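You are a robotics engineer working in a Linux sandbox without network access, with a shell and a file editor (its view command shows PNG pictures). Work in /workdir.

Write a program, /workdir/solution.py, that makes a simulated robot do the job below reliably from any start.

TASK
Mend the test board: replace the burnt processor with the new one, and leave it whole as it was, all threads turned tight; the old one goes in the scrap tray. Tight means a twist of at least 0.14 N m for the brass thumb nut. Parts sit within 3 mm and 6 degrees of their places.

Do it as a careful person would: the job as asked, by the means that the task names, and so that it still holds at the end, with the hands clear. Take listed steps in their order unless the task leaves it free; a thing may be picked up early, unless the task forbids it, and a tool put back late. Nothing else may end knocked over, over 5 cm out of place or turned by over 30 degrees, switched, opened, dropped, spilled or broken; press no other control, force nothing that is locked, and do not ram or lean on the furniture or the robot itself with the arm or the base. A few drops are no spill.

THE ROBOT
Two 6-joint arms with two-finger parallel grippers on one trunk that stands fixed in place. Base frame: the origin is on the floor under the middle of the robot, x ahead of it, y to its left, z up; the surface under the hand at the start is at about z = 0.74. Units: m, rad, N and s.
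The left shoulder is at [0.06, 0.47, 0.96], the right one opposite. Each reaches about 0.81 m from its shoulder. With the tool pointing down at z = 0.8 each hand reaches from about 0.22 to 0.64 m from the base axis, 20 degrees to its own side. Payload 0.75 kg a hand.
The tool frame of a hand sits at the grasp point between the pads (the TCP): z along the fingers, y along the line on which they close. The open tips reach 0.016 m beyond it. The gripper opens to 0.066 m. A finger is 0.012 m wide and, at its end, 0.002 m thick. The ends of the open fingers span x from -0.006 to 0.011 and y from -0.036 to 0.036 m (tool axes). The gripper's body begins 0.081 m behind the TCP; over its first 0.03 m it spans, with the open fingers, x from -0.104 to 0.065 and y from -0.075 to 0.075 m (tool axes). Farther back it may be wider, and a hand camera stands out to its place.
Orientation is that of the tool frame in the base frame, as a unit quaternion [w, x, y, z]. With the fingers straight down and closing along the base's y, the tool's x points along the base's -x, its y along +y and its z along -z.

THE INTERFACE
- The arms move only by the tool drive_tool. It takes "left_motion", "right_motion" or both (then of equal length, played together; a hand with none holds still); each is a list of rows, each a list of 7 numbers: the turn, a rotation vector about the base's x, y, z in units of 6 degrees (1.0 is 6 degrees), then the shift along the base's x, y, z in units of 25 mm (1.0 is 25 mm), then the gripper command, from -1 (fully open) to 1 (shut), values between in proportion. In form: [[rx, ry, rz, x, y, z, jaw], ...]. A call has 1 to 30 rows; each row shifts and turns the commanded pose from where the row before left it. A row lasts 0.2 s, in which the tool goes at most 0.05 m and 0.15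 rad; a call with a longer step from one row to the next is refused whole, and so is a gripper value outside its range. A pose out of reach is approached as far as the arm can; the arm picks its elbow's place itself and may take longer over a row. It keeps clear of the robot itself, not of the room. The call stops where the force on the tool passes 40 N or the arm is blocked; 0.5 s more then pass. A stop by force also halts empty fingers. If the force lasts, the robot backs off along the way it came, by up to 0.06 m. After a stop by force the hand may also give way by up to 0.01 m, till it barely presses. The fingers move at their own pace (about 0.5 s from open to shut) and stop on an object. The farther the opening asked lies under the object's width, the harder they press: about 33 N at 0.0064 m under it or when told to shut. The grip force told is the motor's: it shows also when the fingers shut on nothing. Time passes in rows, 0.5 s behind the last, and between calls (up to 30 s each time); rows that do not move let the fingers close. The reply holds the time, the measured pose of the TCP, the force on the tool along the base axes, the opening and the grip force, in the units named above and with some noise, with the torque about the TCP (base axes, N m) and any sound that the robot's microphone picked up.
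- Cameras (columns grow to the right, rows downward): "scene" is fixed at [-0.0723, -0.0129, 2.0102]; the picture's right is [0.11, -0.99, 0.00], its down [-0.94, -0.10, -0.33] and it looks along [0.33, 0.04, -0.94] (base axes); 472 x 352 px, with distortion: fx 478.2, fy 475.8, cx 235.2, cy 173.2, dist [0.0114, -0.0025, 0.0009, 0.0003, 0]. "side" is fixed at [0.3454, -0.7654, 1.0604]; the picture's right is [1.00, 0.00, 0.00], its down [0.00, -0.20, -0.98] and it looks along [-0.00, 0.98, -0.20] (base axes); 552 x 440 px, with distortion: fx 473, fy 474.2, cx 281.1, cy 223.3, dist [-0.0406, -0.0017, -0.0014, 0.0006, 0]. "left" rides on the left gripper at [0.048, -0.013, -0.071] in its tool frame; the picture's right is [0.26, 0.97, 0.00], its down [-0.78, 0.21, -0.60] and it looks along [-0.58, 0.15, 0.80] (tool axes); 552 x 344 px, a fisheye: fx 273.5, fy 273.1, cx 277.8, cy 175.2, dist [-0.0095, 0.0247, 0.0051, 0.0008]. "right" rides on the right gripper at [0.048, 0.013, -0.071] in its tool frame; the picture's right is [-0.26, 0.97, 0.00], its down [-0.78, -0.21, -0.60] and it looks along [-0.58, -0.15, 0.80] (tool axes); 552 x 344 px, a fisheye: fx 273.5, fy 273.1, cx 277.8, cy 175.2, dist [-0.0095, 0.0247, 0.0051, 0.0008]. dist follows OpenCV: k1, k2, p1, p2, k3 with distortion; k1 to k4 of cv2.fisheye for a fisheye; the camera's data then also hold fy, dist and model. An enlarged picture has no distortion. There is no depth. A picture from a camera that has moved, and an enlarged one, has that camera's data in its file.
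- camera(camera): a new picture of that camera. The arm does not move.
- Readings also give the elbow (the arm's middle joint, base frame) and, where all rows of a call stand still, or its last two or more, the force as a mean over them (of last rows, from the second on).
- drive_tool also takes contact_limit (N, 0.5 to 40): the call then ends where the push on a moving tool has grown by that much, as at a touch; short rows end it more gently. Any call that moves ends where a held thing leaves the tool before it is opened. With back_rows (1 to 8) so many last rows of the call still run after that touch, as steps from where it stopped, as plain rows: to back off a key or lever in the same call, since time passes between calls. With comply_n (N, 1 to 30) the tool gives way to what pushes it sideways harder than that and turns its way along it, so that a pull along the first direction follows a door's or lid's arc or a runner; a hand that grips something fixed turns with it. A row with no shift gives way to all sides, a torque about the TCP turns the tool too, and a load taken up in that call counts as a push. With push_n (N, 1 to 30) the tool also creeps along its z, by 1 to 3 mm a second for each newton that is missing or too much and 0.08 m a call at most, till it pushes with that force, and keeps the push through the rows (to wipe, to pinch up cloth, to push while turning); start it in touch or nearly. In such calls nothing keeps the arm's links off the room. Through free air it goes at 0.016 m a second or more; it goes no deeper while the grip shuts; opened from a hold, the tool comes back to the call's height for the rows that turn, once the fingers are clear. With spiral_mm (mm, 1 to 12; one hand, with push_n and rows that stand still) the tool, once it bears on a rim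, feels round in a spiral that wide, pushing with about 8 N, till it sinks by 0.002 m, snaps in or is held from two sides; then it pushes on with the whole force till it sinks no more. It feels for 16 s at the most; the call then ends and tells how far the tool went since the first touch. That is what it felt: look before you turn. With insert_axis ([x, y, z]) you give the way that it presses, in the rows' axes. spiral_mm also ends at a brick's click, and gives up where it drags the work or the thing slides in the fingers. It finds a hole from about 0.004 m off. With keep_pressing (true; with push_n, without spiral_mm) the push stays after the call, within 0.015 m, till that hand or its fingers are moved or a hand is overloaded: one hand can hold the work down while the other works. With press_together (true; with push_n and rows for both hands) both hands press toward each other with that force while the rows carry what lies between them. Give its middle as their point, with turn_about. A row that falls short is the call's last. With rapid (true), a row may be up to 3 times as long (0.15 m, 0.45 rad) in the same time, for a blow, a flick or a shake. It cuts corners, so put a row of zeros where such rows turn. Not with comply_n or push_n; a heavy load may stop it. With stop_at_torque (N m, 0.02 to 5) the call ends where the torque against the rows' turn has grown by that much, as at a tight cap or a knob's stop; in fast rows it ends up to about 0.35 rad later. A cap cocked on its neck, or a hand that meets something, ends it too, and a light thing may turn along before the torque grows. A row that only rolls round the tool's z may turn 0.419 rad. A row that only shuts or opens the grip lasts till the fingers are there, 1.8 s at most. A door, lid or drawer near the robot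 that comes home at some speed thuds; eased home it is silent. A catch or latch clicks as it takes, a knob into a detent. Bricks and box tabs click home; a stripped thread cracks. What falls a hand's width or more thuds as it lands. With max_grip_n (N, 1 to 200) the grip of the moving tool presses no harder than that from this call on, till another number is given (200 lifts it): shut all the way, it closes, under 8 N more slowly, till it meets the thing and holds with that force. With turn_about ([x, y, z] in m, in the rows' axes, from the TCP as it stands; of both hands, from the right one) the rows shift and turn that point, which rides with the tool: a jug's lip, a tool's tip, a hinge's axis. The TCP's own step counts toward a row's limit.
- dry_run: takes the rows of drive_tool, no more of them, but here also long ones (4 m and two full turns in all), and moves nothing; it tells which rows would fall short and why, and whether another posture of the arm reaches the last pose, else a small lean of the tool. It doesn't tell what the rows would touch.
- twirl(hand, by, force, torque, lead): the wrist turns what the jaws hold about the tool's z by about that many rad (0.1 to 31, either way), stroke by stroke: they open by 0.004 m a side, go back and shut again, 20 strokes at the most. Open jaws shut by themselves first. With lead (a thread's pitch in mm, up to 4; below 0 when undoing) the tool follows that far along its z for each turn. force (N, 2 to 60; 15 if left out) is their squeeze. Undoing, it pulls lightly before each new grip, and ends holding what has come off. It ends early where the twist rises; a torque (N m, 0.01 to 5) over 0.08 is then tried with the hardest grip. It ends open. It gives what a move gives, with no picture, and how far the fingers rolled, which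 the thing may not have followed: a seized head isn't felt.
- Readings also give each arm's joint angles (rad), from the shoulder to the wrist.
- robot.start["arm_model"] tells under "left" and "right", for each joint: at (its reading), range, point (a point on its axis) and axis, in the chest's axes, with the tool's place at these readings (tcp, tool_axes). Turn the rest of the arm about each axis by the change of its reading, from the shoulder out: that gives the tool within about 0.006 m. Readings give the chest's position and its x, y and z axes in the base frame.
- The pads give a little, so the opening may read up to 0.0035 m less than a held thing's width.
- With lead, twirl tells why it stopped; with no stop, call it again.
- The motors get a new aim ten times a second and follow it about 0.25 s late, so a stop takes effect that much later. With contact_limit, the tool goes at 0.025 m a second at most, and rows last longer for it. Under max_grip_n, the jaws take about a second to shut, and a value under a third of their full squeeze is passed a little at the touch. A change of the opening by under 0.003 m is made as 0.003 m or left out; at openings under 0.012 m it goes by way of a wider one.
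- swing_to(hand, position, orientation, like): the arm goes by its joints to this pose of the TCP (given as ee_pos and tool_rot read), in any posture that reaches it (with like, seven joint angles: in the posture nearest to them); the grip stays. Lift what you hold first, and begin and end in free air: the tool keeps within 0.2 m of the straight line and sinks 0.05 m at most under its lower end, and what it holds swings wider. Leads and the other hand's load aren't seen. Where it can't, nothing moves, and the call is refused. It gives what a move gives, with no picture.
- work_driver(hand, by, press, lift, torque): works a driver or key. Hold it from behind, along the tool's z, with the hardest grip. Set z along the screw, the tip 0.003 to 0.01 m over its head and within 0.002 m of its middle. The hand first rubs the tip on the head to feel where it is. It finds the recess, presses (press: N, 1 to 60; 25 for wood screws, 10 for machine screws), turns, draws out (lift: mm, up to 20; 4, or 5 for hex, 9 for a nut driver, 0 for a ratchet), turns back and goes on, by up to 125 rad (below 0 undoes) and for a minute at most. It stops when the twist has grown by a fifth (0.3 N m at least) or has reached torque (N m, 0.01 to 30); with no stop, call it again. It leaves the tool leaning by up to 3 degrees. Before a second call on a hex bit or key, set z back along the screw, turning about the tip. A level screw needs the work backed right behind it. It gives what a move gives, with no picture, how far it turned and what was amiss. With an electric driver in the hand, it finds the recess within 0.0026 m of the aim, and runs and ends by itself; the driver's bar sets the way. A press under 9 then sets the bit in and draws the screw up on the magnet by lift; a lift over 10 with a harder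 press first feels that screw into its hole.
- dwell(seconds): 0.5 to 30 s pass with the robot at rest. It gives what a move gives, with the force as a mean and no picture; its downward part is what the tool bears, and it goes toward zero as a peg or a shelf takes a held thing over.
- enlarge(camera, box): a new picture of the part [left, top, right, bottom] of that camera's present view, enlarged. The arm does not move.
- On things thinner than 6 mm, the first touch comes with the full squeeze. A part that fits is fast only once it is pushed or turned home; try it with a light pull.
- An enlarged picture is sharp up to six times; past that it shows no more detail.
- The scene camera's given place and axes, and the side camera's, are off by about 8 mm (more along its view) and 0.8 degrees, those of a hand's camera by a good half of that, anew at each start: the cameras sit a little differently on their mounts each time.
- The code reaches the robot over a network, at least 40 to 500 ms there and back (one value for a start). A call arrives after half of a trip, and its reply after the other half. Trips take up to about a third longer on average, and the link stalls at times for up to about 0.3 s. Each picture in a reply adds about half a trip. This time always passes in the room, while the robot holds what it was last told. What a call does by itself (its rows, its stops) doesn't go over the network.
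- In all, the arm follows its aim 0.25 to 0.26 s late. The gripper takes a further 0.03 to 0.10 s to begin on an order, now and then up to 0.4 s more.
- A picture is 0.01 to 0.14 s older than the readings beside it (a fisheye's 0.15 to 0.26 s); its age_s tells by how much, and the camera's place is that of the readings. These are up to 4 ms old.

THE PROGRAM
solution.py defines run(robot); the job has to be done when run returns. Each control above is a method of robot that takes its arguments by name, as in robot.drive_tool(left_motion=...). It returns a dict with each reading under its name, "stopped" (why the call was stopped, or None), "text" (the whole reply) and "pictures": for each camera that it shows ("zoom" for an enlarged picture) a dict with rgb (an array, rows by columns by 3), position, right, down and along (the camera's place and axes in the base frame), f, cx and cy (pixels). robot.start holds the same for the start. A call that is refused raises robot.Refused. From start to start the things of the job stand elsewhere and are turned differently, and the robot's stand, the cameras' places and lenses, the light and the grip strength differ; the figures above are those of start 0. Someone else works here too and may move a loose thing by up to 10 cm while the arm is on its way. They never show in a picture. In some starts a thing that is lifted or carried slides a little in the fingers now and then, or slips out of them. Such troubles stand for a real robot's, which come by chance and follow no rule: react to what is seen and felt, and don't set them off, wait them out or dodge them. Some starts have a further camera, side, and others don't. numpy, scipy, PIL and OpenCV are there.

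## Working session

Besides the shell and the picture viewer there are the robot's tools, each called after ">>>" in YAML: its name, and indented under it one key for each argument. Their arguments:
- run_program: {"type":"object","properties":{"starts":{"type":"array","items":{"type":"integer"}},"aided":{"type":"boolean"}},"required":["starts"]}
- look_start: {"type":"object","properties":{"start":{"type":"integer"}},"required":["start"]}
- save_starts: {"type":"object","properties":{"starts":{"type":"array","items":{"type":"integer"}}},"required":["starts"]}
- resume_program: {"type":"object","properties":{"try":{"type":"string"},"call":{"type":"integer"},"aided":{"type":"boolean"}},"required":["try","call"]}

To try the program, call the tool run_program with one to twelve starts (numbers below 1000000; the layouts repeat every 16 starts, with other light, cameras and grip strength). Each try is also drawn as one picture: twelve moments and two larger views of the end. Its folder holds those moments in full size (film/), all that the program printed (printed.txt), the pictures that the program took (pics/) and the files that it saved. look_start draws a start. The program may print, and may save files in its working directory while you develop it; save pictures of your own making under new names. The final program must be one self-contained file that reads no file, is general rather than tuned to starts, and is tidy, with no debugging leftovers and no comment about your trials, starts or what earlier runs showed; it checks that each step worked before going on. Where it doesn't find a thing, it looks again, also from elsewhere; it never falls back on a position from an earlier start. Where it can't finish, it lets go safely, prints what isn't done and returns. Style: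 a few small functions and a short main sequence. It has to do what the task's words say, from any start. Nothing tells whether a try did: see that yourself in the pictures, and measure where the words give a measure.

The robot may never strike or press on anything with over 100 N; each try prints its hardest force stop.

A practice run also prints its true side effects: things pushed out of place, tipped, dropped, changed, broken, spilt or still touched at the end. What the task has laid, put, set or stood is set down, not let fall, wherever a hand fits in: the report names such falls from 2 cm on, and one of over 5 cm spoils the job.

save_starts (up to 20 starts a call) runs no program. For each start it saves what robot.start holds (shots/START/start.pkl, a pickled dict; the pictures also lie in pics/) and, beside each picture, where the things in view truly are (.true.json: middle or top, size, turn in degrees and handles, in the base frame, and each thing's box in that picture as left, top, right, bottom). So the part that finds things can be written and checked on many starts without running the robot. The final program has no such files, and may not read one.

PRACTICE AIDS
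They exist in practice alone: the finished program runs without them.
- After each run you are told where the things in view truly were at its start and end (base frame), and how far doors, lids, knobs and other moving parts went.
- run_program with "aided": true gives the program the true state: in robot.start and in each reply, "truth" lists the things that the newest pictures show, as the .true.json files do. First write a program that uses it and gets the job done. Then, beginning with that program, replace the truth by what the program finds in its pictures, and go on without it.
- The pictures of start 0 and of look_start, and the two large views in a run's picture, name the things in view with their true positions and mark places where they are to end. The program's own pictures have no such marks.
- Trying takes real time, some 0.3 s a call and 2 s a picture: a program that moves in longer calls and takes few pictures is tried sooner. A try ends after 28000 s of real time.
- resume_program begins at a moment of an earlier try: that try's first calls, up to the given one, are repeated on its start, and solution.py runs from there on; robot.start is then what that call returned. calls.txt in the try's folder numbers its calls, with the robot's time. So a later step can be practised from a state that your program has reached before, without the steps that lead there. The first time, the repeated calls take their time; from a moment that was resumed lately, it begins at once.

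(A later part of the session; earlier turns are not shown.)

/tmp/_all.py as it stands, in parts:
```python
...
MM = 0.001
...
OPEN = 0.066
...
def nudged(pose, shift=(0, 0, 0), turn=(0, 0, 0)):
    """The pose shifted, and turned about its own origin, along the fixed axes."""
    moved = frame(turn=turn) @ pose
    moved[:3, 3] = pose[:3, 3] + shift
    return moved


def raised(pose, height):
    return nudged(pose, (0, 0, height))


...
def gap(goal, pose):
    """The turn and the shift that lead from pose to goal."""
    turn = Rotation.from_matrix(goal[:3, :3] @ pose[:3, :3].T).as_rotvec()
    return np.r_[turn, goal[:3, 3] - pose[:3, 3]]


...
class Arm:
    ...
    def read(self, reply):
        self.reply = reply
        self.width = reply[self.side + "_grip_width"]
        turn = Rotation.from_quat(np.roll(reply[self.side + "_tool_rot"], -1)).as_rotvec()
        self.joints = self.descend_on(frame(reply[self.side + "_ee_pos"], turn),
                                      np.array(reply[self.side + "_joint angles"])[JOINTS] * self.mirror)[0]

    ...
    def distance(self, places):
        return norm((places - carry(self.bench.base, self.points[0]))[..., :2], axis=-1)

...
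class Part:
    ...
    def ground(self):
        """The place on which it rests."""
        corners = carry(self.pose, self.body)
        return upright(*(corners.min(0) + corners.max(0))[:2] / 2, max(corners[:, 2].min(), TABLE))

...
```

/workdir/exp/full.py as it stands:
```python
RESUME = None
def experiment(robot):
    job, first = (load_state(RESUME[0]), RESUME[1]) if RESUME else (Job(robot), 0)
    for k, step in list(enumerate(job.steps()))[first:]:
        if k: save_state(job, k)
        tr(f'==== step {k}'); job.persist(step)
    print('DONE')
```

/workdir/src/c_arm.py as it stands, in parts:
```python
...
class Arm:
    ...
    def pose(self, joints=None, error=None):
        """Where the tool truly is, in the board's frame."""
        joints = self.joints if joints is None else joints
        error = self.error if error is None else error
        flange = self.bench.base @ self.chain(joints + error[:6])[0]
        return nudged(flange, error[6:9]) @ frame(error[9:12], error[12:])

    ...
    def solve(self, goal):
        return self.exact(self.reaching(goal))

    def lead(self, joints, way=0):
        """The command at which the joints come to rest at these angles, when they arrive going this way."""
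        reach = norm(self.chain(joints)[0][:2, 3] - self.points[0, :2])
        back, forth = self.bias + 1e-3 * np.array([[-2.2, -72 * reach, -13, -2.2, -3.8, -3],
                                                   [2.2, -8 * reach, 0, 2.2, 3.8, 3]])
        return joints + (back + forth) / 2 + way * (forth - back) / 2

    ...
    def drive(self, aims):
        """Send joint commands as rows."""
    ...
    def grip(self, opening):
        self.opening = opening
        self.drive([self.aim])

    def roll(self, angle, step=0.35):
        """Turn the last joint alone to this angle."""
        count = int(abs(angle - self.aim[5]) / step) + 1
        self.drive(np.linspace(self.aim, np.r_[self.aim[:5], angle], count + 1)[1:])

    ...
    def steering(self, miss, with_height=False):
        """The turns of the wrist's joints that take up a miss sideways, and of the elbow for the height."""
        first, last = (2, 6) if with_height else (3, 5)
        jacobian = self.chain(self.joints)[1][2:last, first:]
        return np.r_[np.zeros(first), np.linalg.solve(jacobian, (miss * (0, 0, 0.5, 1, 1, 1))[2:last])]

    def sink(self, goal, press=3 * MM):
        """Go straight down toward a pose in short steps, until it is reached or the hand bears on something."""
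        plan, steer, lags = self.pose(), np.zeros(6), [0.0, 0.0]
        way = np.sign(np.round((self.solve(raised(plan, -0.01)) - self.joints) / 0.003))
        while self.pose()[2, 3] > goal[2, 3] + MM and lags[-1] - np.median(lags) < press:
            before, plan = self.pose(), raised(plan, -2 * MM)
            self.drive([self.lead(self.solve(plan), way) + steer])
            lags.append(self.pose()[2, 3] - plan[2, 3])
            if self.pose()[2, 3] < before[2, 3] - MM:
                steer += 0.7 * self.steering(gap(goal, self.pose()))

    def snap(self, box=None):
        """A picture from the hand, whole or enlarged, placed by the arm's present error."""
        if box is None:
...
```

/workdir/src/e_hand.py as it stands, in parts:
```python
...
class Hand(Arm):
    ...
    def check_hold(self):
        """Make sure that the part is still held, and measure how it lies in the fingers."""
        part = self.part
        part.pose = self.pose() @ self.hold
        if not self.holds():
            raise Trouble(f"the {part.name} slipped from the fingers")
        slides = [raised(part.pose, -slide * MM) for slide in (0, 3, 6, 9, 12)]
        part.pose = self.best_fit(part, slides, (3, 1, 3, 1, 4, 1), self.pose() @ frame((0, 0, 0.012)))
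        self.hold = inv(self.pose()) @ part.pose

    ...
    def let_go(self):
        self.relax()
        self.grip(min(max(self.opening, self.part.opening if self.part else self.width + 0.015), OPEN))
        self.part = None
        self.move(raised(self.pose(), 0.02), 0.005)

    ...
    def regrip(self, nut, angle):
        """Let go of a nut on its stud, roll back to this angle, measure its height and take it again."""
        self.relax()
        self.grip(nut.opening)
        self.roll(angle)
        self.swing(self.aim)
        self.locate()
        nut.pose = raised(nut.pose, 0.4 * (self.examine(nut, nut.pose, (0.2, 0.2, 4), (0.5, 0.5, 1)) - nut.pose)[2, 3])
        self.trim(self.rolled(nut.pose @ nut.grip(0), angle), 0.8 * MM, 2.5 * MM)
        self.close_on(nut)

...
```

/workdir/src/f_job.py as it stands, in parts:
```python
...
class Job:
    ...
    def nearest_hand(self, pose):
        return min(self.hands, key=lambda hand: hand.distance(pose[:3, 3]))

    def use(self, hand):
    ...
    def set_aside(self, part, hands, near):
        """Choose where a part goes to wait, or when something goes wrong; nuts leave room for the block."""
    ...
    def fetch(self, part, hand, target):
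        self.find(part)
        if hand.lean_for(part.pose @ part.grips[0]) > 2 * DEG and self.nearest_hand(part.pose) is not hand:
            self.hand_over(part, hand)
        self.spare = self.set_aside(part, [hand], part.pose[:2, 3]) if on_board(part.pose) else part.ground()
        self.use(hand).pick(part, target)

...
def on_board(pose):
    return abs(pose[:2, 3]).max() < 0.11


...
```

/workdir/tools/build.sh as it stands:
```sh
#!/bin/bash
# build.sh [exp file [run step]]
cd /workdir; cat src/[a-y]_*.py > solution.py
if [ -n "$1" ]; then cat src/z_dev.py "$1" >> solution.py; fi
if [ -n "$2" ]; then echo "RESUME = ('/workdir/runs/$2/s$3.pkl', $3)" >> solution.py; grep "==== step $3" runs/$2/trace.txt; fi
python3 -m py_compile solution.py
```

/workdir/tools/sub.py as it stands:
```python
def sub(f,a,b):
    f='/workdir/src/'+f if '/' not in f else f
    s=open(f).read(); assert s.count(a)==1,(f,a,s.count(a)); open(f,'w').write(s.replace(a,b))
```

View /tmp/m.png

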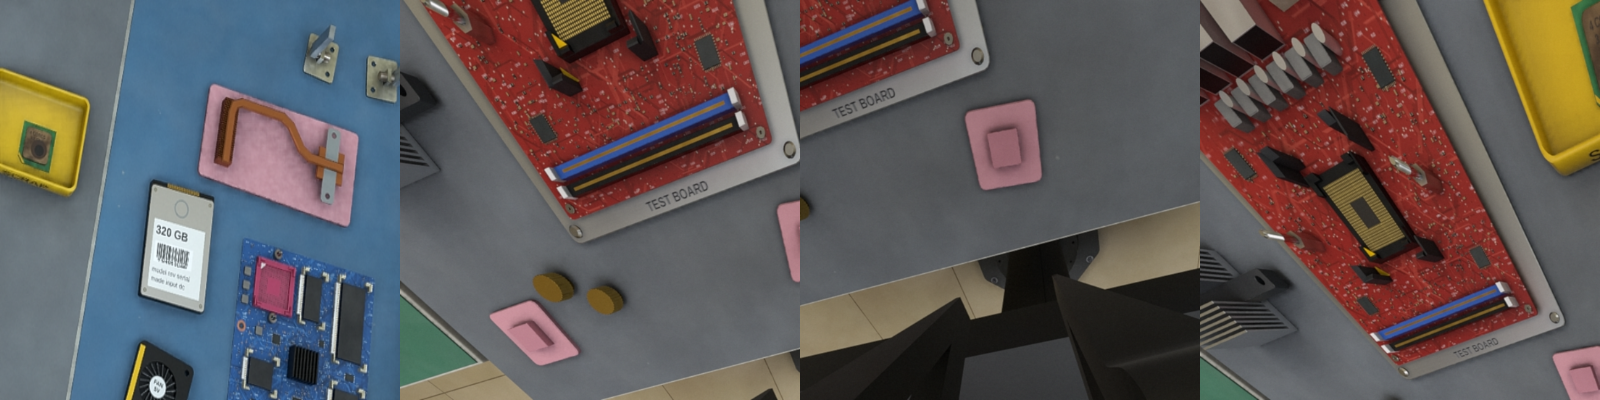

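```bash
cd /workdir && python3 - <<'E'
exec(open('/workdir/tools/devlib.py').read())
log=pickle.load(open('runs/045_start10/log.pkl','rb'))
last=None
for n,name,kw,r in log:
    if n>545:
        for t in r.get('truth') or []:
            if t['name']=='new processor':
                s=(tuple(np.round(t['centre'],3)),t.get('tilt'))
                if s!=last: print(n,name,s,t.get('foot_top_z'), r.get('left_ee_pos'))
                last=s
E
```

```text
546 drive_tool ((np.float64(0.316), np.float64(-0.036), np.float64(0.755)), 0) [0.753, 0.757] [0.3164, -0.033, 0.7718]
547 drive_tool ((np.float64(0.317), np.float64(-0.038), np.float64(0.755)), 0) [0.753, 0.757] [0.3171, -0.0343, 0.7717]
548 drive_tool ((np.float64(0.317), np.float64(-0.039), np.float64(0.755)), 0) [0.753, 0.757] [0.3177, -0.0351, 0.7718]
549 drive_tool ((np.float64(0.318), np.float64(-0.04), np.float64(0.755)), 0) [0.753, 0.758] [0.3181, -0.0363, 0.7718]
550 drive_tool ((np.float64(0.317), np.float64(-0.041), np.float64(0.755)), 1) [0.753, 0.758] [0.319, -0.0382, 0.7719]
551 drive_tool ((np.float64(0.318), np.float64(-0.042), np.float64(0.793)), 1) [0.791, 0.796] [0.3186, -0.0385, 0.8103]
553 drive_tool ((np.float64(0.318), np.float64(-0.042), np.float64(0.794)), 1) [0.791, 0.796] [0.3185, -0.0389, 0.8108]
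554 drive_tool ((np.float64(0.316), np.float64(-0.04), np.float64(0.791)), 1) [0.789, 0.794] [0.3172, -0.0366, 0.8083]
555 swing_to ((np.float64(0.316), np.float64(-0.039), np.float64(0.79)), 1) [0.787, 0.792] [0.3171, -0.0359, 0.8067]
556 drive_tool ((np.float64(0.315), np.float64(-0.038), np.float64(0.786)), 1) [0.784, 0.789] [0.3165, -0.0348, 0.8032]
557 drive_tool ((np.float64(0.315), np.float64(-0.036), np.float64(0.781)), 1) [0.779, 0.784] [0.3158, -0.0334, 0.7979]
558 drive_tool ((np.float64(0.316), np.float64(-0.039), np.float64(0.78)), 1) [0.777, 0.782] [0.3173, -0.036, 0.7965]
559 drive_tool ((np.float64(0.316), np.float64(-0.04), np.float64(0.779)), 1) [0.777, 0.782] [0.3176, -0.0367, 0.796]
560 drive_tool ((np.float64(0.317), np.float64(-0.041), np.float64(0.778)), 1) [0.776, 0.781] [0.3181, -0.0372, 0.7951]
561 drive_tool ((np.float64(0.316), np.float64(-0.04), np.float64(0.775)), 1) [0.773, 0.778] [0.3177, -0.0365, 0.7921]
562 drive_tool ((np.float64(0.316), np.float64(-0.04), np.float64(0.772)), 1) [0.77, 0.775] [0.3173, -0.0362, 0.7894]
563 drive_tool ((np.float64(0.316), np.float64(-0.039), np.float64(0.771)), 1) [0.769, 0.774] [0.3173, -0.0357, 0.788]
564 drive_tool ((np.float64(0.316), np.float64(-0.039), np.float64(0.769)), 1) [0.766, 0.771] [0.3172, -0.0355, 0.7854]
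565 drive_tool ((np.float64(0.315), np.float64(-0.038), np.float64(0.765)), 1) [0.762, 0.767] [0.3168, -0.0347, 0.7817]
566 drive_tool ((np.float64(0.315), np.float64(-0.038), np.float64(0.763)), 1) [0.76, 0.765] [0.3169, -0.0347, 0.7801]
567 drive_tool ((np.float64(0.316), np.float64(-0.038), np.float64(0.76)), 1) [0.758, 0.763] [0.3172, -0.0352, 0.7773]
568 drive_tool ((np.float64(0.317), np.float64(-0.04), np.float64(0.757)), 1) [0.755, 0.759] [0.318, -0.0367, 0.774]
569 drive_tool ((np.float64(0.316), np.float64(-0.04), np.float64(0.757)), 1) [0.754, 0.759] [0.3178, -0.0367, 0.7739]
570 drive_tool ((np.float64(0.317), np.float64(-0.041), np.float64(0.756)), 1) [0.754, 0.759] [0.3181, -0.0374, 0.7732]
571 drive_tool ((np.float64(0.316), np.float64(-0.041), np.float64(0.755)), 1) [0.753, 0.758] [0.318, -0.0372, 0.7722]
573 drive_tool ((np.float64(0.317), np.float64(-0.041), np.float64(0.755)), 1) [0.753, 0.758] [0.3182, -0.0376, 0.7722]
575 drive_tool ((np.float64(0.314), np.float64(-0.042), np.float64(0.757)), 9) [0.752, 0.762] [0.318, -0.0392, 0.7721]
576 drive_tool ((np.float64(0.315), np.float64(-0.044), np.float64(0.779)), 9) [0.774, 0.784] [0.3186, -0.0404, 0.7938]
577 swing_to ((np.float64(0.315), np.float64(-0.043), np.float64(0.778)), 9) [0.773, 0.783] [0.3182, -0.0393, 0.7926]
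578 drive_tool ((np.float64(0.315), np.float64(-0.043), np.float64(0.845)), 9) [0.839, 0.85] [0.3176, -0.0401, 0.8596]
579 drive_tool ((np.float64(0.293), np.float64(0.512), np.float64(1.003)), 9) [0.998, 1.009] [0.2967, 0.5082, 1.0165]
580 swing_to ((np.float64(0.293), np.float64(0.512), np.float64(1.004)), 9) [0.998, 1.009] [0.2967, 0.5083, 1.0167]
591 drive_tool ((np.float64(0.292), np.float64(0.512), np.float64(1.003)), 9) [0.998, 1.009] [0.2963, 0.5082, 1.0165]
607 drive_tool ((np.float64(0.292), np.float64(0.512), np.float64(1.004)), 9) [0.998, 1.009] [0.296, 0.508, 1.0165]
609 drive_tool ((np.float64(0.294), np.float64(0.18), np.float64(0.953)), 8) [0.948, 0.959] [0.2904, 0.1789, 0.9678]
610 drive_tool ((np.float64(0.296), np.float64(0.066), np.float64(0.935)), 8) [0.93, 0.94] [0.292, 0.067, 0.9495]
611 swing_to ((np.float64(0.297), np.float64(0.065), np.float64(0.935)), 8) [0.93, 0.94] [0.2923, 0.0665, 0.9496]
612 dwell ((np.float64(0.296), np.float64(0.065), np.float64(0.935)), 8) [0.93, 0.94] [0.2923, 0.0665, 0.9496]
615 drive_tool ((np.float64(0.455), np.float64(0.065), np.float64(0.932)), 9) [0.926, 0.937] [0.4527, 0.0676, 0.9469]
617 dwell ((np.float64(0.455), np.float64(0.066), np.float64(0.929)), 9) [0.923, 0.934] [0.452, 0.0675, 0.9445]
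620 drive_tool ((np.float64(0.297), np.float64(0.26), np.float64(0.939)), 9) [0.934, 0.945] [0.291, 0.2585, 0.9537]
621 swing_to ((np.float64(0.297), np.float64(0.261), np.float64(0.939)), 9) [0.934, 0.945] [0.291, 0.2588, 0.9537]
625 drive_tool ((np.float64(0.453), np.float64(0.266), np.float64(0.933)), 8) [0.928, 0.939] [0.4492, 0.2645, 0.9485]
626 swing_to ((np.float64(0.453), np.float64(0.266), np.float64(0.934)), 8) [0.928, 0.939] [0.4495, 0.2644, 0.9486]
627 dwell ((np.float64(0.453), np.float64(0.266), np.float64(0.933)), 8) [0.928, 0.939] [0.4494, 0.2644, 0.9486]
630 drive_tool ((np.float64(0.297), np.float64(0.512), np.float64(1.011)), 9) [1.005, 1.016] [0.3006, 0.5088, 1.0235]
631 swing_to ((np.float64(0.297), np.float64(0.512), np.float64(1.01)), 9) [1.005, 1.016] [0.3004, 0.5087, 1.0235]
634 dwell ((np.float64(0.296), np.float64(0.512), np.float64(1.01)), 9) [1.005, 1.016] [0.3002, 0.5087, 1.0233]
670 drive_tool ((np.float64(0.296), np.float64(0.512), np.float64(1.011)), 9) [1.005, 1.016] [0.2999, 0.5088, 1.0236]
672 drive_tool ((np.float64(0.293), np.float64(0.178), np.float64(0.956)), 8) [0.951, 0.961] [0.2895, 0.1764, 0.9706]
673 drive_tool ((np.float64(0.294), np.float64(0.063), np.float64(0.936)), 8) [0.931, 0.941] [0.2903, 0.0645, 0.9511]
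674 swing_to ((np.float64(0.295), np.float64(0.063), np.float64(0.936)), 8) [0.931, 0.941] [0.2905, 0.0641, 0.9508]
678 drive_tool ((np.float64(0.455), np.float64(0.066), np.float64(0.934)), 9) [0.928, 0.939] [0.4527, 0.0682, 0.9495]
679 swing_to ((np.float64(0.455), np.float64(0.066), np.float64(0.933)), 9) [0.927, 0.938] [0.4526, 0.0682, 0.9484]
680 dwell ((np.float64(0.455), np.float64(0.066), np.float64(0.932)), 9) [0.927, 0.938] [0.4529, 0.0684, 0.9482]
683 drive_tool ((np.float64(0.298), np.float64(0.262), np.float64(0.939)), 8) [0.934, 0.944] [0.2917, 0.2601, 0.9532]
684 swing_to ((np.float64(0.297), np.float64(0.263), np.float64(0.939)), 8) [0.933, 0.944] [0.2915, 0.261, 0.9528]
685 dwell ((np.float64(0.298), np.float64(0.263), np.float64(0.939)), 8) [0.933, 0.944] [0.2916, 0.2609, 0.9529]
688 drive_tool ((np.float64(0.455), np.float64(0.266), np.float64(0.933)), 8) [0.928, 0.938] [0.4516, 0.2651, 0.9482]
689 swing_to ((np.float64(0.456), np.float64(0.266), np.float64(0.933)), 8) [0.928, 0.938] [0.4521, 0.2648, 0.948]
693 drive_tool ((np.float64(0.296), np.float64(0.512), np.float64(1.009)), 9) [1.004, 1.015] [0.3001, 0.5091, 1.0222]
694 swing_to ((np.float64(0.295), np.float64(0.512), np.float64(1.009)), 9) [1.003, 1.014] [0.2994, 0.5087, 1.0219]
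697 dwell ((np.float64(0.296), np.float64(0.512), np.float64(1.009)), 9) [1.004, 1.015] [0.2996, 0.5087, 1.0221]
735 drive_tool ((np.float64(0.292), np.float64(0.178), np.float64(0.955)), 8) [0.95, 0.96] [0.2888, 0.1767, 0.9692]
736 drive_tool ((np.float64(0.292), np.float64(0.063), np.float64(0.938)), 8) [0.933, 0.943] [0.2881, 0.064, 0.9525]
737 swing_to ((np.float64(0.292), np.float64(0.062), np.float64(0.938)), 8) [0.933, 0.943] [0.2881, 0.0634, 0.9527]
741 drive_tool ((np.float64(0.454), np.float64(0.066), np.float64(0.935)), 9) [0.929, 0.94] [0.4515, 0.0679, 0.9503]
742 swing_to ((np.float64(0.454), np.float64(0.066), np.float64(0.93)), 9) [0.925, 0.936] [0.4515, 0.0679, 0.946]
746 drive_tool ((np.float64(0.296), np.float64(0.263), np.float64(0.94)), 8) [0.935, 0.945] [0.2897, 0.2607, 0.9542]
747 swing_to ((np.float64(0.295), np.float64(0.263), np.float64(0.939)), 8) [0.934, 0.944] [0.2894, 0.2609, 0.9533]
751 drive_tool ((np.float64(0.454), np.float64(0.266), np.float64(0.935)), 8) [0.93, 0.94] [0.4505, 0.2645, 0.9497]
756 drive_tool ((np.float64(0.297), np.float64(0.512), np.float64(1.009)), 9) [1.003, 1.014] [0.3003, 0.509, 1.0215]
757 swing_to ((np.float64(0.296), np.float64(0.513), np.float64(1.009)), 9) [1.003, 1.014] [0.3, 0.5092, 1.0216]
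758 drive_tool ((np.float64(0.296), np.float64(0.513), np.float64(1.008)), 9) [1.003, 1.014] [0.2999, 0.5091, 1.0215]
760 dwell ((np.float64(0.296), np.float64(0.512), np.float64(1.008)), 9) [1.003, 1.014] [0.2999, 0.509, 1.0215]
780 drive_tool ((np.float64(0.296), np.float64(0.512), np.float64(1.009)), 9) [1.003, 1.014] [0.2998, 0.5088, 1.0216]
798 drive_tool ((np.float64(0.293), np.float64(0.16), np.float64(0.951)), 8) [0.947, 0.956] [0.2897, 0.1594, 0.9662]
799 drive_tool ((np.float64(0.293), np.float64(0.063), np.float64(0.936)), 8) [0.931, 0.941] [0.2891, 0.0649, 0.9512]
804 drive_tool ((np.float64(0.455), np.float64(0.065), np.float64(0.935)), 9) [0.93, 0.941] [0.4521, 0.0672, 0.9509]
805 swing_to ((np.float64(0.455), np.float64(0.066), np.float64(0.93)), 9) [0.925, 0.936] [0.4521, 0.0676, 0.9459]
807 enlarge ((np.float64(0.454), np.float64(0.066), np.float64(0.93)), 9) [0.925, 0.936] None
809 drive_tool ((np.float64(0.295), np.float64(0.262), np.float64(0.939)), 8) [0.934, 0.944] [0.2891, 0.2601, 0.9537]
810 swing_to ((np.float64(0.295), np.float64(0.263), np.float64(0.939)), 8) [0.934, 0.944] [0.2889, 0.2603, 0.9533]
814 drive_tool ((np.float64(0.455), np.float64(0.267), np.float64(0.937)), 8) [0.932, 0.942] [0.4512, 0.266, 0.952]
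819 drive_tool ((np.float64(0.295), np.float64(0.512), np.float64(1.009)), 9) [1.003, 1.014] [0.2992, 0.5085, 1.022]
861 drive_tool ((np.float64(0.292), np.float64(0.16), np.float64(0.952)), 8) [0.947, 0.957] [0.2889, 0.1587, 0.9669]
862 drive_tool ((np.float64(0.292), np.float64(0.066), np.float64(0.936)), 8) [0.932, 0.941] [0.288, 0.0674, 0.9513]
863 swing_to ((np.float64(0.292), np.float64(0.066), np.float64(0.935)), 8) [0.93, 0.94] [0.2883, 0.0669, 0.9493]
867 drive_tool ((np.float64(0.455), np.float64(0.064), np.float64(0.933)), 9) [0.928, 0.939] [0.4528, 0.0665, 0.9491]
869 dwell ((np.float64(0.455), np.float64(0.064), np.float64(0.932)), 9) [0.927, 0.938] [0.4527, 0.0664, 0.9477]
872 drive_tool ((np.float64(0.294), np.float64(0.262), np.float64(0.939)), 9) [0.933, 0.944] [0.2882, 0.2604, 0.9533]
873 swing_to ((np.float64(0.294), np.float64(0.263), np.float64(0.938)), 8) [0.933, 0.944] [0.2879, 0.2607, 0.953]
874 dwell ((np.float64(0.294), np.float64(0.263), np.float64(0.939)), 9) [0.933, 0.944] [0.2879, 0.2607, 0.9531]
877 drive_tool ((np.float64(0.456), np.float64(0.264), np.float64(0.935)), 8) [0.93, 0.94] [0.4522, 0.2628, 0.9501]
882 drive_tool ((np.float64(0.295), np.float64(0.512), np.float64(1.01)), 9) [1.005, 1.016] [0.2991, 0.5091, 1.0232]
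```

View /workdir/runs/045_start10/film.png

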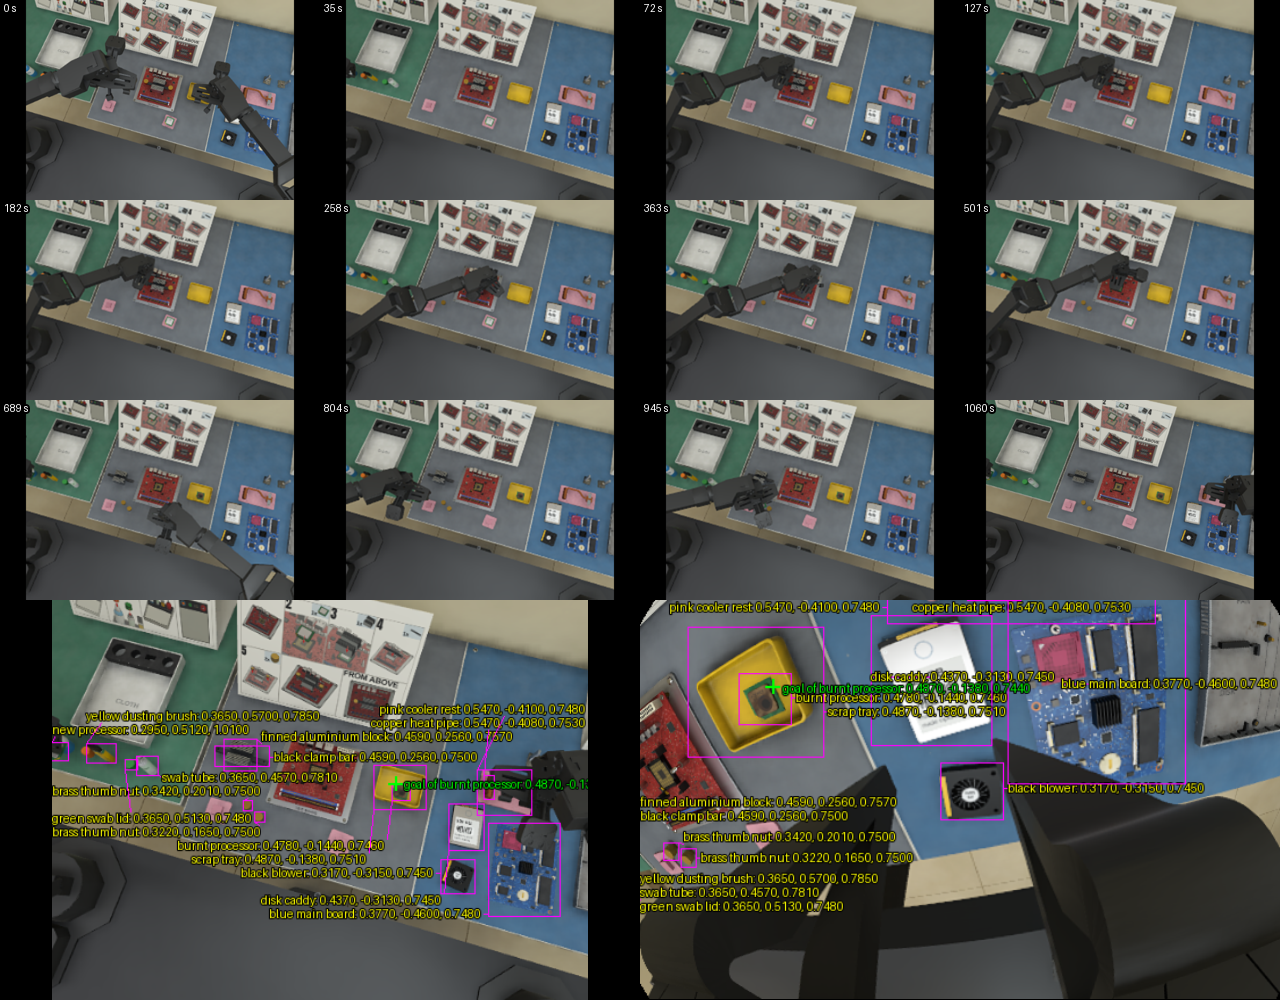

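```bash
cd /workdir && cat tools/sub.py && python3 - <<'E'
exec(open('/workdir/tools/sub.py').read())
sub('c_arm.py','''        plan, steer, lags = self.pose(), np.zeros(6), [0.0, 0.0]
        way = np.sign(np.round((self.solve(raised(plan, -0.01)) - self.joints) / 0.003))
        while self.pose()[2, 3] > goal[2, 3] + MM and lags[-1] - np.median(lags) < press:
            before, plan = self.pose(), raised(plan, -2 * MM)
            self.drive([self.lead(self.solve(plan), way) + steer])
            lags.append(self.pose()[2, 3] - plan[2, 3])
            if self.pose()[2, 3] < before[2, 3] - MM:
                steer += 0.7 * self.steering(gap(goal, self.pose()))
''','''        plan, steer, lags = self.pose(), np.zeros(6), [0.0, 0.0]
        step = self.solve(raised(plan, -2 * MM)) - self.joints
        while self.pose()[2, 3] > goal[2, 3] + MM and lags[-1] - np.median(lags) < press:
            before, plan = self.pose(), raised(plan, -2 * MM)
            self.drive([self.lead(self.solve(plan), np.sign(np.round(step / 0.0006))) + steer])
            lags.append(self.pose()[2, 3] - plan[2, 3])
            if self.pose()[2, 3] < before[2, 3] - MM:
                steer += 0.7 * self.steering(gap(goal, self.pose()))
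            else:
                steer[3:] -= step[3:]
''')
sub('e_hand.py','''        slides = [raised(part.pose, -slide * MM) for slide in (0, 3, 6, 9, 12)]
''','''        slides = [nudged(part.pose, self.pose()[:3, 0] * sideways * MM - (0, 0, down * MM))
                  for down in (0, 3, 6, 9, 12) for sideways in (0, -4, 4)]
''')
sub('e_hand.py','''        self.grip(min(max(self.opening, self.part.opening if self.part else self.width + 0.015), OPEN))
''','''        self.grip(min(max(self.opening, self.width + 0.014 * (self.part is not None or self.opening == 0)), OPEN))
''')
sub('e_hand.py','''        self.grip(nut.opening)
        self.roll(angle)''','''        self.grip(31 * MM)
        self.roll(angle)''')
sub('f_job.py','''        self.spare = self.set_aside(part, [hand], part.pose[:2, 3]) if on_board(part.pose) else part.ground()
''','''        self.set_aside(part, [hand], part.pose[:2, 3])
''')
E
grep -n "nearest_hand" src/f_job.py
```

```text
def sub(f,a,b):
    f='/workdir/src/'+f if '/' not in f else f
    s=open(f).read(); assert s.count(a)==1,(f,a,s.count(a)); open(f,'w').write(s.replace(a,b))
27:        offset = self.use(self.nearest_hand(STUDS[0])).error[6:9].copy()
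31:        self.block_place = self.set_aside(self.block, [self.nearest_hand(SEAT)], (0, 0.2))
39:    def nearest_hand(self, pose):
55:            hand = self.use(self.nearest_hand(tile))
119:        if hand.lean_for(part.pose @ part.grips[0]) > 2 * DEG and self.nearest_hand(part.pose) is not hand:
126:        hand = self.nearest_hand(nut.pose)
139:            hand = self.nearest_hand(SEAT)
149:        hand = self.nearest_hand(self.burnt.pose)
151:            hand = self.nearest_hand(self.tray.pose)
167:        hand = self.nearest_hand(SOCKET)
178:        hand = self.nearest_hand(SEAT)
198:        hand = self.nearest_hand(nut.pose)
209:        hand = self.nearest_hand(stud)
228:        hand = self.use(self.nearest_hand(stud))
```

```bash
cd /workdir && python3 - <<'E'
exec(open('/workdir/tools/sub.py').read())
sub('e_hand.py','''        self.grip(min(max(self.opening, self.width + 0.014 * (self.part is not None or self.opening == 0)), OPEN))
''','''        self.grip(min(self.opening or self.width + 0.014, OPEN))
''')
sub('f_job.py','''        return min(self.hands, key=lambda hand: hand.distance(pose[:3, 3]))
''','''        """In a near tie it is the hand of that side of the board, which leans clear of the block."""
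        return min(self.hands, key=lambda hand: hand.distance(pose[:3, 3]) - 0.1 * hand.sign * pose[1, 3])
''')
E
tools/build.sh exp/full.py
```

```text
(no output)
```

>>> run_program:
  starts: [3,10,13,8,11,14,15,7]
  aided: true

```text
start 3: the program ran to its end; ended at 1274 s after 1160 calls; force stops 0; side effects: none; picture: runs/046_start3/film.png
truly, at the start (base frame, m): new processor middle [0.273, -0.03, 0.755], turned -61.0 degrees; finned aluminium block middle [0.412, 0.112, 0.78], turned -90.0 degrees; black clamp bar middle [0.412, 0.112, 0.773], turned -90.0 degrees; brass thumb nut middle [0.412, 0.172, 0.788], turned -90.0 degrees; brass thumb nut middle [0.412, 0.052, 0.788], turned -90.0 degrees; rig scrap top [0.437, -0.088, 0.744], turned -90.0 degrees; pink chip rest middle [0.273, -0.03, 0.746], turned -61.0 degrees; scrap tray middle [0.437, -0.088, 0.751], turned -90.0 degrees; pink chip rest middle [0.262, 0.317, 0.746], turned -90.0 degrees; disk caddy middle [0.387, -0.263, 0.745], turned -87.0 degrees; test board leaflet middle [0.627, 0.028, 0.873], turned -91.0 degrees; black blower middle [0.267, -0.265, 0.745], turned -98.0 degrees; swab tube middle [0.315, 0.507, 0.781], turned -90.0 degrees; copper heat pipe middle [0.497, -0.358, 0.753], turned -90.0 degrees; pink cooler rest middle [0.497, -0.36, 0.748], turned -90.0 degrees; green swab lid middle [0.315, 0.563, 0.748], turned -90.0 degrees
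truly, at the end (base frame, m): new processor middle [0.412, 0.112, 0.761], turned -90.0 degrees; finned aluminium block middle [0.412, 0.112, 0.78], turned -90.0 degrees; black clamp bar middle [0.413, 0.111, 0.774], turned -90.0 degrees; brass thumb nut middle [0.412, 0.172, 0.789], turned 104.0 degrees; brass thumb nut middle [0.412, 0.052, 0.788], turned -30.0 degrees; burnt processor middle [0.431, -0.078, 0.746], turned -89.0 degrees; rig scrap top [0.437, -0.088, 0.744], turned -90.0 degrees; swab tube middle [0.315, 0.507, 0.781], turned -90.0 degrees; yellow dusting brush middle [0.315, 0.62, 0.785], turned -90.0 degrees; green swab lid middle [0.315, 0.563, 0.748], turned -90.0 degrees; blue main board middle [0.327, -0.41, 0.748], turned -88.0 degrees; orange spray cap middle [0.315, 0.675, 0.752], turned -90.0 degrees; blue spray bottle middle [0.315, 0.735, 0.793], turned -90.0 degrees; pink chip rest middle [0.262, 0.317, 0.746], turned -90.0 degrees; pink cooler rest middle [0.497, -0.36, 0.748], turned -90.0 degrees; black blower middle [0.267, -0.265, 0.745], turned -98.0 degrees
Trouble: stopped in row 5 (left hand): the held thing left the tool; the commanded pose is now the measured one
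Trouble: the right nut is not as it should be
DONE

start 10: the program ran to its end; ended at 1863 s after 1798 calls; force stops 1, the hardest at 40 N; side effects: none; picture: runs/046_start10/film.png
truly, at the start (base frame, m): new processor middle [0.315, -0.034, 0.755], turned -96.0 degrees; finned aluminium block middle [0.462, 0.062, 0.78], turned -90.0 degrees; black clamp bar middle [0.462, 0.062, 0.773], turned -90.0 degrees; brass thumb nut middle [0.462, 0.122, 0.788], turned -90.0 degrees; brass thumb nut middle [0.462, 0.002, 0.788], turned -90.0 degrees; rig scrap top [0.487, -0.138, 0.744], turned -90.0 degrees; scrap tray middle [0.487, -0.138, 0.751], turned -90.0 degrees; pink chip rest middle [0.315, -0.034, 0.746], turned -96.0 degrees; disk caddy middle [0.437, -0.313, 0.745], turned -87.0 degrees; black blower middle [0.317, -0.315, 0.745], turned -98.0 degrees; copper heat pipe middle [0.547, -0.408, 0.753], turned -90.0 degrees; pink chip rest middle [0.312, 0.267, 0.746], turned -90.0 degrees; pink cooler rest middle [0.547, -0.41, 0.748], turned -90.0 degrees; blue main board middle [0.377, -0.46, 0.748], turned -88.0 degrees; swab tube middle [0.365, 0.457, 0.781], turned -90.0 degrees; left lid hinge middle [0.647, -0.445, 0.766], turned -95.0 degrees
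truly, at the end (base frame, m): new processor middle [0.462, 0.062, 0.761], turned -90.0 degrees; finned aluminium block middle [0.462, 0.062, 0.78], turned -90.0 degrees; black clamp bar middle [0.463, 0.061, 0.774], turned -90.0 degrees; brass thumb nut middle [0.462, 0.122, 0.789], turned 133.0 degrees; brass thumb nut middle [0.462, 0.002, 0.788], turned 37.0 degrees; burnt processor middle [0.48, -0.144, 0.746], turned -90.0 degrees; rig scrap top [0.487, -0.138, 0.744], turned -90.0 degrees; scrap tray middle [0.487, -0.138, 0.751], turned -90.0 degrees; pink chip rest middle [0.315, -0.034, 0.746], turned -96.0 degrees; yellow dusting brush middle [0.365, 0.57, 0.785], turned -90.0 degrees; swab tube middle [0.365, 0.457, 0.781], turned -90.0 degrees; test board leaflet middle [0.72, 0.113, 0.873], turned -90.0 degrees; green swab lid middle [0.365, 0.513, 0.748], turned -90.0 degrees; orange spray cap middle [0.365, 0.625, 0.752], turned -90.0 degrees; blue spray bottle middle [0.365, 0.685, 0.793], turned -90.0 degrees; pink chip rest middle [0.312, 0.267, 0.746], turned -90.0 degrees
Trouble: something is in the way at the right nut
Trouble: the burnt processor is not as it should be
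Trouble: the left nut does not catch its thread
Trouble: the right nut does not catch its thread
Trouble: something is in the way at the right nut
Trouble: something is in the way at the right nut
Trouble: the right nut is not as it should be
Trouble: the right nut is not as it should be
Trouble: the right nut is not as it should be
Trouble: something is in the way at the right nut
Trouble: something is in the way at the right nut
Trouble: stopped in row 2 (right hand): the force on the tool passed its limit at 40 N (the readings are from after the stop); the commanded pose is now the measured one
FAILED Trouble('stopped in row 2 (right hand): the force on the tool passed its limit at 40 N (the readings are from after the stop); the commanded pose is now the measured one')

start 13: the program ran to its end; ended at 826 s after 528 calls; force stops 0; side effects: none; picture: runs/046_start13/film.png
truly, at the start (base frame, m): new processor middle [0.278, -0.009, 0.755], turned -59.0 degrees; finned aluminium block middle [0.362, 0.212, 0.78], turned -90.0 degrees; black clamp bar middle [0.362, 0.212, 0.773], turned -90.0 degrees; brass thumb nut middle [0.362, 0.272, 0.788], turned -90.0 degrees; brass thumb nut middle [0.362, 0.152, 0.788], turned -90.0 degrees; rig scrap top [0.387, 0.012, 0.744], turned -90.0 degrees; scrap tray middle [0.387, 0.012, 0.751], turned -90.0 degrees; pink chip rest middle [0.278, -0.009, 0.746], turned -59.0 degrees; disk caddy middle [0.337, -0.163, 0.745], turned -87.0 degrees; black blower middle [0.217, -0.165, 0.745], turned -98.0 degrees; copper heat pipe middle [0.447, -0.258, 0.753], turned -90.0 degrees; test board leaflet middle [0.601, 0.12, 0.873], turned -84.0 degrees; pink cooler rest middle [0.447, -0.26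, 0.748], turned -90.0 degrees; swab tube middle [0.265, 0.607, 0.781], turned -90.0 degrees; blue main board middle [0.277, -0.31, 0.748], turned -88.0 degrees; pink chip rest middle [0.212, 0.417, 0.746], turned -90.0 degrees
truly, at the end (base frame, m): new processor middle [0.362, 0.212, 0.761], turned -90.0 degrees; finned aluminium block middle [0.376, 0.407, 0.757], turned -90.0 degrees; black clamp bar middle [0.377, 0.407, 0.75], turned -90.0 degrees; brass thumb nut middle [0.308, 0.345, 0.75], turned 62.0 degrees; brass thumb nut middle [0.251, 0.082, 0.75], turned 77.0 degrees; burnt processor middle [0.381, 0.021, 0.746], turned -90.0 degrees; rig scrap top [0.387, 0.012, 0.744], turned -90.0 degrees; swab tube middle [0.265, 0.607, 0.781], turned -90.0 degrees; pink chip rest middle [0.212, 0.417, 0.746], turned -90.0 degrees; yellow dusting brush middle [0.265, 0.72, 0.785], turned -90.0 degrees; blue main board middle [0.277, -0.31, 0.748], turned -88.0 degrees; right lid hinge middle [0.547, -0.365, 0.766], turned -85.0 degrees; white cleaning caddy middle [0.45, 0.74, 0.754], turned -90.0 degrees; blue spray bottle middle [0.265, 0.835, 0.793], turned -90.0 degrees; pink cooler rest middle [0.447, -0.26, 0.748], turned -90.0 degrees; copper heat pipe middle [0.447, -0.258, 0.753], turned -90.0 degrees
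Trouble: stopped in row 5 (left hand): the held thing left the tool; the commanded pose is now the measured one
Trouble: there is no room for the finned block
Trouble: there is no room for the finned block
Trouble: there is no room for the finned block
Trouble: there is no room for the finned block
Trouble: there is no room for the finned block
Trouble: there is no room for the finned block
FAILED Trouble('there is no room for the finned block')

start 8: the program ran to its end; ended at 1216 s after 1012 calls; force stops 0; side effects: none; picture: runs/046_start8/film.png
truly, at the start (base frame, m): new processor middle [0.294, 0.01, 0.755], turned -100.0 degrees; finned aluminium block middle [0.412, 0.162, 0.78], turned -90.0 degrees; black clamp bar middle [0.412, 0.162, 0.773], turned -90.0 degrees; brass thumb nut middle [0.412, 0.222, 0.788], turned -90.0 degrees; brass thumb nut middle [0.412, 0.102, 0.788], turned -90.0 degrees; rig scrap top [0.437, -0.038, 0.744], turned -90.0 degrees; pink chip rest middle [0.294, 0.01, 0.746], turned -100.0 degrees; swab tube middle [0.315, 0.557, 0.781], turned -90.0 degrees; pink chip rest middle [0.262, 0.367, 0.746], turned -90.0 degrees; black blower middle [0.267, -0.215, 0.745], turned -98.0 degrees; scrap tray middle [0.437, -0.038, 0.751], turned -90.0 degrees; disk caddy middle [0.387, -0.213, 0.745], turned -87.0 degrees; green swab lid middle [0.315, 0.613, 0.748], turned -90.0 degrees; test board leaflet middle [0.69, 0.202, 0.873], turned -75.0 degrees; yellow dusting brush middle [0.315, 0.67, 0.785], turned -90.0 degrees; copper heat pipe middle [0.497, -0.308, 0.753], turned -90.0 degrees
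truly, at the end (base frame, m): new processor middle [0.412, 0.162, 0.761], turned -90.0 degrees; finned aluminium block middle [0.412, 0.162, 0.78], turned -90.0 degrees; black clamp bar middle [0.413, 0.161, 0.774], turned -90.0 degrees; brass thumb nut middle [0.412, 0.222, 0.789], turned -4.0 degrees; brass thumb nut middle [0.412, 0.102, 0.788], turned -24.0 degrees; burnt processor middle [0.428, -0.029, 0.746], turned -90.0 degrees; rig scrap top [0.436, -0.038, 0.744], turned -90.0 degrees; swab tube middle [0.315, 0.557, 0.781], turned -90.0 degrees; yellow dusting brush middle [0.315, 0.67, 0.785], turned -90.0 degrees; green swab lid middle [0.315, 0.613, 0.748], turned -90.0 degrees; blue main board middle [0.327, -0.36, 0.748], turned -88.0 degrees; pink chip rest middle [0.262, 0.367, 0.746], turned -90.0 degrees; orange spray cap middle [0.315, 0.725, 0.752], turned -90.0 degrees; blue spray bottle middle [0.315, 0.785, 0.793], turned -90.0 degrees; pink cooler rest middle [0.497, -0.31, 0.748], turned -90.0 degrees; white cleaning caddy middle [0.5, 0.69, 0.754], turned -90.0 degrees
DONE

start 11: the program ran to its end; ended at 1661 s after 1394 calls; force stops 0; side effects: none; picture: runs/046_start11/film.png
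truly, at the start (base frame, m): new processor middle [0.302, 0.016, 0.755], turned -81.0 degrees; finned aluminium block middle [0.462, 0.062, 0.78], turned -90.0 degrees; black clamp bar middle [0.462, 0.062, 0.773], turned -90.0 degrees; brass thumb nut middle [0.462, 0.122, 0.788], turned -90.0 degrees; brass thumb nut middle [0.462, 0.002, 0.788], turned -90.0 degrees; rig scrap top [0.487, -0.138, 0.744], turned -90.0 degrees; pink chip rest middle [0.302, 0.016, 0.746], turned -81.0 degrees; scrap tray middle [0.487, -0.138, 0.751], turned -90.0 degrees; black blower middle [0.317, -0.315, 0.745], turned -98.0 degrees; disk caddy middle [0.437, -0.313, 0.745], turned -87.0 degrees; pink chip rest middle [0.312, 0.267, 0.746], turned -90.0 degrees; test board leaflet middle [0.693, -0.077, 0.873], turned -91.0 degrees; copper heat pipe middle [0.547, -0.408, 0.753], turned -90.0 degrees; blue main board middle [0.377, -0.46, 0.748], turned -88.0 degrees
truly, at the end (base frame, m): new processor middle [0.462, 0.062, 0.761], turned -90.0 degrees; finned aluminium block middle [0.462, 0.062, 0.78], turned -90.0 degrees; black clamp bar middle [0.463, 0.061, 0.774], turned -90.0 degrees; brass thumb nut middle [0.462, 0.122, 0.789], turned 7.0 degrees; brass thumb nut middle [0.462, 0.002, 0.788], turned -118.0 degrees; burnt processor middle [0.479, -0.145, 0.746], turned -90.0 degrees; rig scrap top [0.487, -0.138, 0.744], turned -90.0 degrees; yellow dusting brush middle [0.365, 0.57, 0.785], turned -90.0 degrees; swab tube middle [0.365, 0.457, 0.781], turned -90.0 degrees; green swab lid middle [0.365, 0.513, 0.748], turned -90.0 degrees; orange spray cap middle [0.365, 0.625, 0.752], turned -90.0 degrees; blue main board middle [0.377, -0.46, 0.748],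 turned -88.0 degrees; blue spray bottle middle [0.365, 0.685, 0.793], turned -90.0 degrees; black blower middle [0.317, -0.315, 0.745], turned -98.0 degrees; disk caddy middle [0.437, -0.313, 0.745], turned -87.0 degrees; pink chip rest middle [0.312, 0.267, 0.746], turned -90.0 degrees
Trouble: something is in the way at the right nut
Trouble: something is in the way at the right nut
Trouble: the right nut does not catch its thread
Trouble: something is in the way at the right nut
Trouble: something is in the way at the right nut
DONE

start 14: the program ran to its end; ended at 1272 s after 1175 calls; force stops 0; side effects: none; picture: runs/046_start14/film.png
truly, at the start (base frame, m): new processor middle [0.293, -0.105, 0.755], turned -56.0 degrees; finned aluminium block middle [0.412, 0.112, 0.78], turned -90.0 degrees; black clamp bar middle [0.412, 0.112, 0.773], turned -90.0 degrees; brass thumb nut middle [0.412, 0.172, 0.788], turned -90.0 degrees; brass thumb nut middle [0.412, 0.052, 0.788], turned -90.0 degrees; rig scrap top [0.437, -0.088, 0.744], turned -90.0 degrees; pink chip rest middle [0.293, -0.105, 0.746], turned -56.0 degrees; pink chip rest middle [0.262, 0.317, 0.746], turned -90.0 degrees; scrap tray middle [0.437, -0.088, 0.751], turned -90.0 degrees; black blower middle [0.267, -0.265, 0.745], turned -98.0 degrees; swab tube middle [0.315, 0.507, 0.781], turned -90.0 degrees; disk caddy middle [0.387, -0.263, 0.745], turned -87.0 degrees; green swab lid middle [0.315, 0.563, 0.748], turned -90.0 degrees; test board leaflet middle [0.691, 0.093, 0.873], turned -109.0 degrees; copper heat pipe middle [0.497, -0.358, 0.753], turned -90.0 degrees
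truly, at the end (base frame, m): new processor middle [0.412, 0.112, 0.761], turned -90.0 degrees; finned aluminium block middle [0.412, 0.112, 0.78], turned -90.0 degrees; black clamp bar middle [0.413, 0.111, 0.774], turned -90.0 degrees; brass thumb nut middle [0.412, 0.172, 0.789], turned 67.0 degrees; brass thumb nut middle [0.412, 0.052, 0.788], turned 10.0 degrees; burnt processor middle [0.429, -0.08, 0.746], turned -90.0 degrees; rig scrap top [0.437, -0.088, 0.744], turned -90.0 degrees; swab tube middle [0.315, 0.507, 0.781], turned -90.0 degrees; yellow dusting brush middle [0.315, 0.62, 0.785], turned -90.0 degrees; green swab lid middle [0.315, 0.563, 0.748], turned -90.0 degrees; blue main board middle [0.327, -0.41, 0.748], turned -88.0 degrees; orange spray cap middle [0.315, 0.675, 0.752], turned -90.0 degrees; blue spray bottle middle [0.315, 0.735, 0.793], turned -90.0 degrees; pink chip rest middle [0.262, 0.317, 0.746], turned -90.0 degrees; pink cooler rest middle [0.497, -0.36, 0.748], turned -90.0 degrees; black blower middle [0.267, -0.265, 0.745], turned -98.0 degrees
Trouble: something is in the way at the burnt processor
DONE

start 15: the program ran to its end; ended at 1176 s after 1045 calls; force stops 0; side effects: none; picture: runs/046_start15/film.png
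truly, at the start (base frame, m): new processor middle [0.283, -0.02, 0.755], turned -110.0 degrees; finned aluminium block middle [0.362, 0.212, 0.78], turned -90.0 degrees; black clamp bar middle [0.362, 0.212, 0.773], turned -90.0 degrees; brass thumb nut middle [0.362, 0.272, 0.788], turned -90.0 degrees; brass thumb nut middle [0.362, 0.152, 0.788], turned -90.0 degrees; rig scrap top [0.387, 0.012, 0.744], turned -90.0 degrees; scrap tray middle [0.387, 0.012, 0.751], turned -90.0 degrees; pink chip rest middle [0.283, -0.02, 0.746], turned -110.0 degrees; disk caddy middle [0.337, -0.163, 0.745], turned -87.0 degrees; black blower middle [0.217, -0.165, 0.745], turned -98.0 degrees; copper heat pipe middle [0.447, -0.258, 0.753], turned -90.0 degrees; swab tube middle [0.265, 0.607, 0.781], turned -90.0 degrees; pink chip rest middle [0.212, 0.417, 0.746], turned -90.0 degrees; pink cooler rest middle [0.447, -0.26, 0.748], turned -90.0 degrees; green swab lid middle [0.265, 0.663, 0.748], turned -90.0 degrees; blue main board middle [0.277, -0.31, 0.748], turned -88.0 degrees
truly, at the end (base frame, m): new processor middle [0.362, 0.212, 0.761], turned -90.0 degrees; finned aluminium block middle [0.362, 0.212, 0.78], turned -90.0 degrees; black clamp bar middle [0.363, 0.212, 0.773], turned -90.0 degrees; brass thumb nut middle [0.362, 0.272, 0.789], turned -28.0 degrees; brass thumb nut middle [0.362, 0.152, 0.788], turned -107.0 degrees; burnt processor middle [0.381, 0.022, 0.746], turned -90.0 degrees; rig scrap top [0.387, 0.012, 0.744], turned -90.0 degrees; swab tube middle [0.265, 0.607, 0.781], turned -90.0 degrees; green swab lid middle [0.265, 0.663, 0.748], turned -90.0 degrees; pink chip rest middle [0.212, 0.417, 0.746], turned -90.0 degrees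; yellow dusting brush middle [0.265, 0.72, 0.785], turned -90.0 degrees; blue main board middle [0.277, -0.31, 0.748], turned -88.0 degrees; orange spray cap middle [0.265, 0.775, 0.752], turned -90.0 degrees; blue spray bottle middle [0.265, 0.835, 0.793], turned -90.0 degrees; right lid hinge middle [0.547, -0.365, 0.766], turned -85.0 degrees; white cleaning caddy middle [0.45, 0.74, 0.754], turned -90.0 degrees
DONE

start 7: the program ran to its end; ended at 992 s after 709 calls; force stops 0; side effects: none; picture: runs/046_start7/film.png
truly, at the start (base frame, m): new processor middle [0.284, 0.05, 0.755], turned -80.0 degrees; finned aluminium block middle [0.462, 0.162, 0.78], turned -90.0 degrees; black clamp bar middle [0.462, 0.162, 0.773], turned -90.0 degrees; brass thumb nut middle [0.462, 0.222, 0.788], turned -90.0 degrees; brass thumb nut middle [0.462, 0.102, 0.788], turned -90.0 degrees; rig scrap top [0.471, -0.03, 0.744], turned -80.0 degrees; pink chip rest middle [0.284, 0.05, 0.746], turned -80.0 degrees; scrap tray middle [0.471, -0.03, 0.751], turned -80.0 degrees; pink chip rest middle [0.312, 0.367, 0.746], turned -90.0 degrees; black blower middle [0.317, -0.215, 0.745], turned -98.0 degrees; disk caddy middle [0.437, -0.213, 0.745], turned -87.0 degrees; swab tube middle [0.365, 0.557, 0.781], turned -90.0 degrees
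truly, at the end (base frame, m): new processor middle [0.365, 0.097, 0.75], turned -90.0 degrees; finned aluminium block middle [0.476, 0.356, 0.757], turned -90.0 degrees; black clamp bar middle [0.476, 0.355, 0.75], turned -90.0 degrees; brass thumb nut middle [0.346, 0.301, 0.75], turned 60.0 degrees; brass thumb nut middle [0.303, 0.303, 0.75], turned 74.0 degrees; burnt processor middle [0.464, -0.023, 0.746], turned -80.0 degrees; rig scrap top [0.471, -0.03, 0.744], turned -81.0 degrees; pink chip rest middle [0.284, 0.05, 0.746], turned -80.0 degrees; scrap tray middle [0.471, -0.03, 0.751], turned -81.0 degrees; pink chip rest middle [0.312, 0.367, 0.746], turned -90.0 degrees; black blower middle [0.317, -0.215, 0.745], turned -98.0 degrees; disk caddy middle [0.437, -0.213, 0.745], turned -87.0 degrees; blue main board middle [0.377, -0.36, 0.748], turned -88.0 degrees; copper heat pipe middle [0.547, -0.308, 0.753], turned -90.0 degrees; test board leaflet middle [0.794, 0.055, 0.873], turned -97.0 degrees; pink cooler rest middle [0.547, -0.31, 0.748], turned -90.0 degrees
Trouble: something is in the way at the burnt processor
Trouble: stopped in row 9 (left hand): the held thing left the tool; the commanded pose is now the measured one
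Trouble: something is in the way at the new processor
Trouble: something is in the way at the new processor
Trouble: something is in the way at the new processor
Trouble: something is in the way at the new processor
Trouble: something is in the way at the new processor
FAILED Trouble('something is in the way at the new processor')
```

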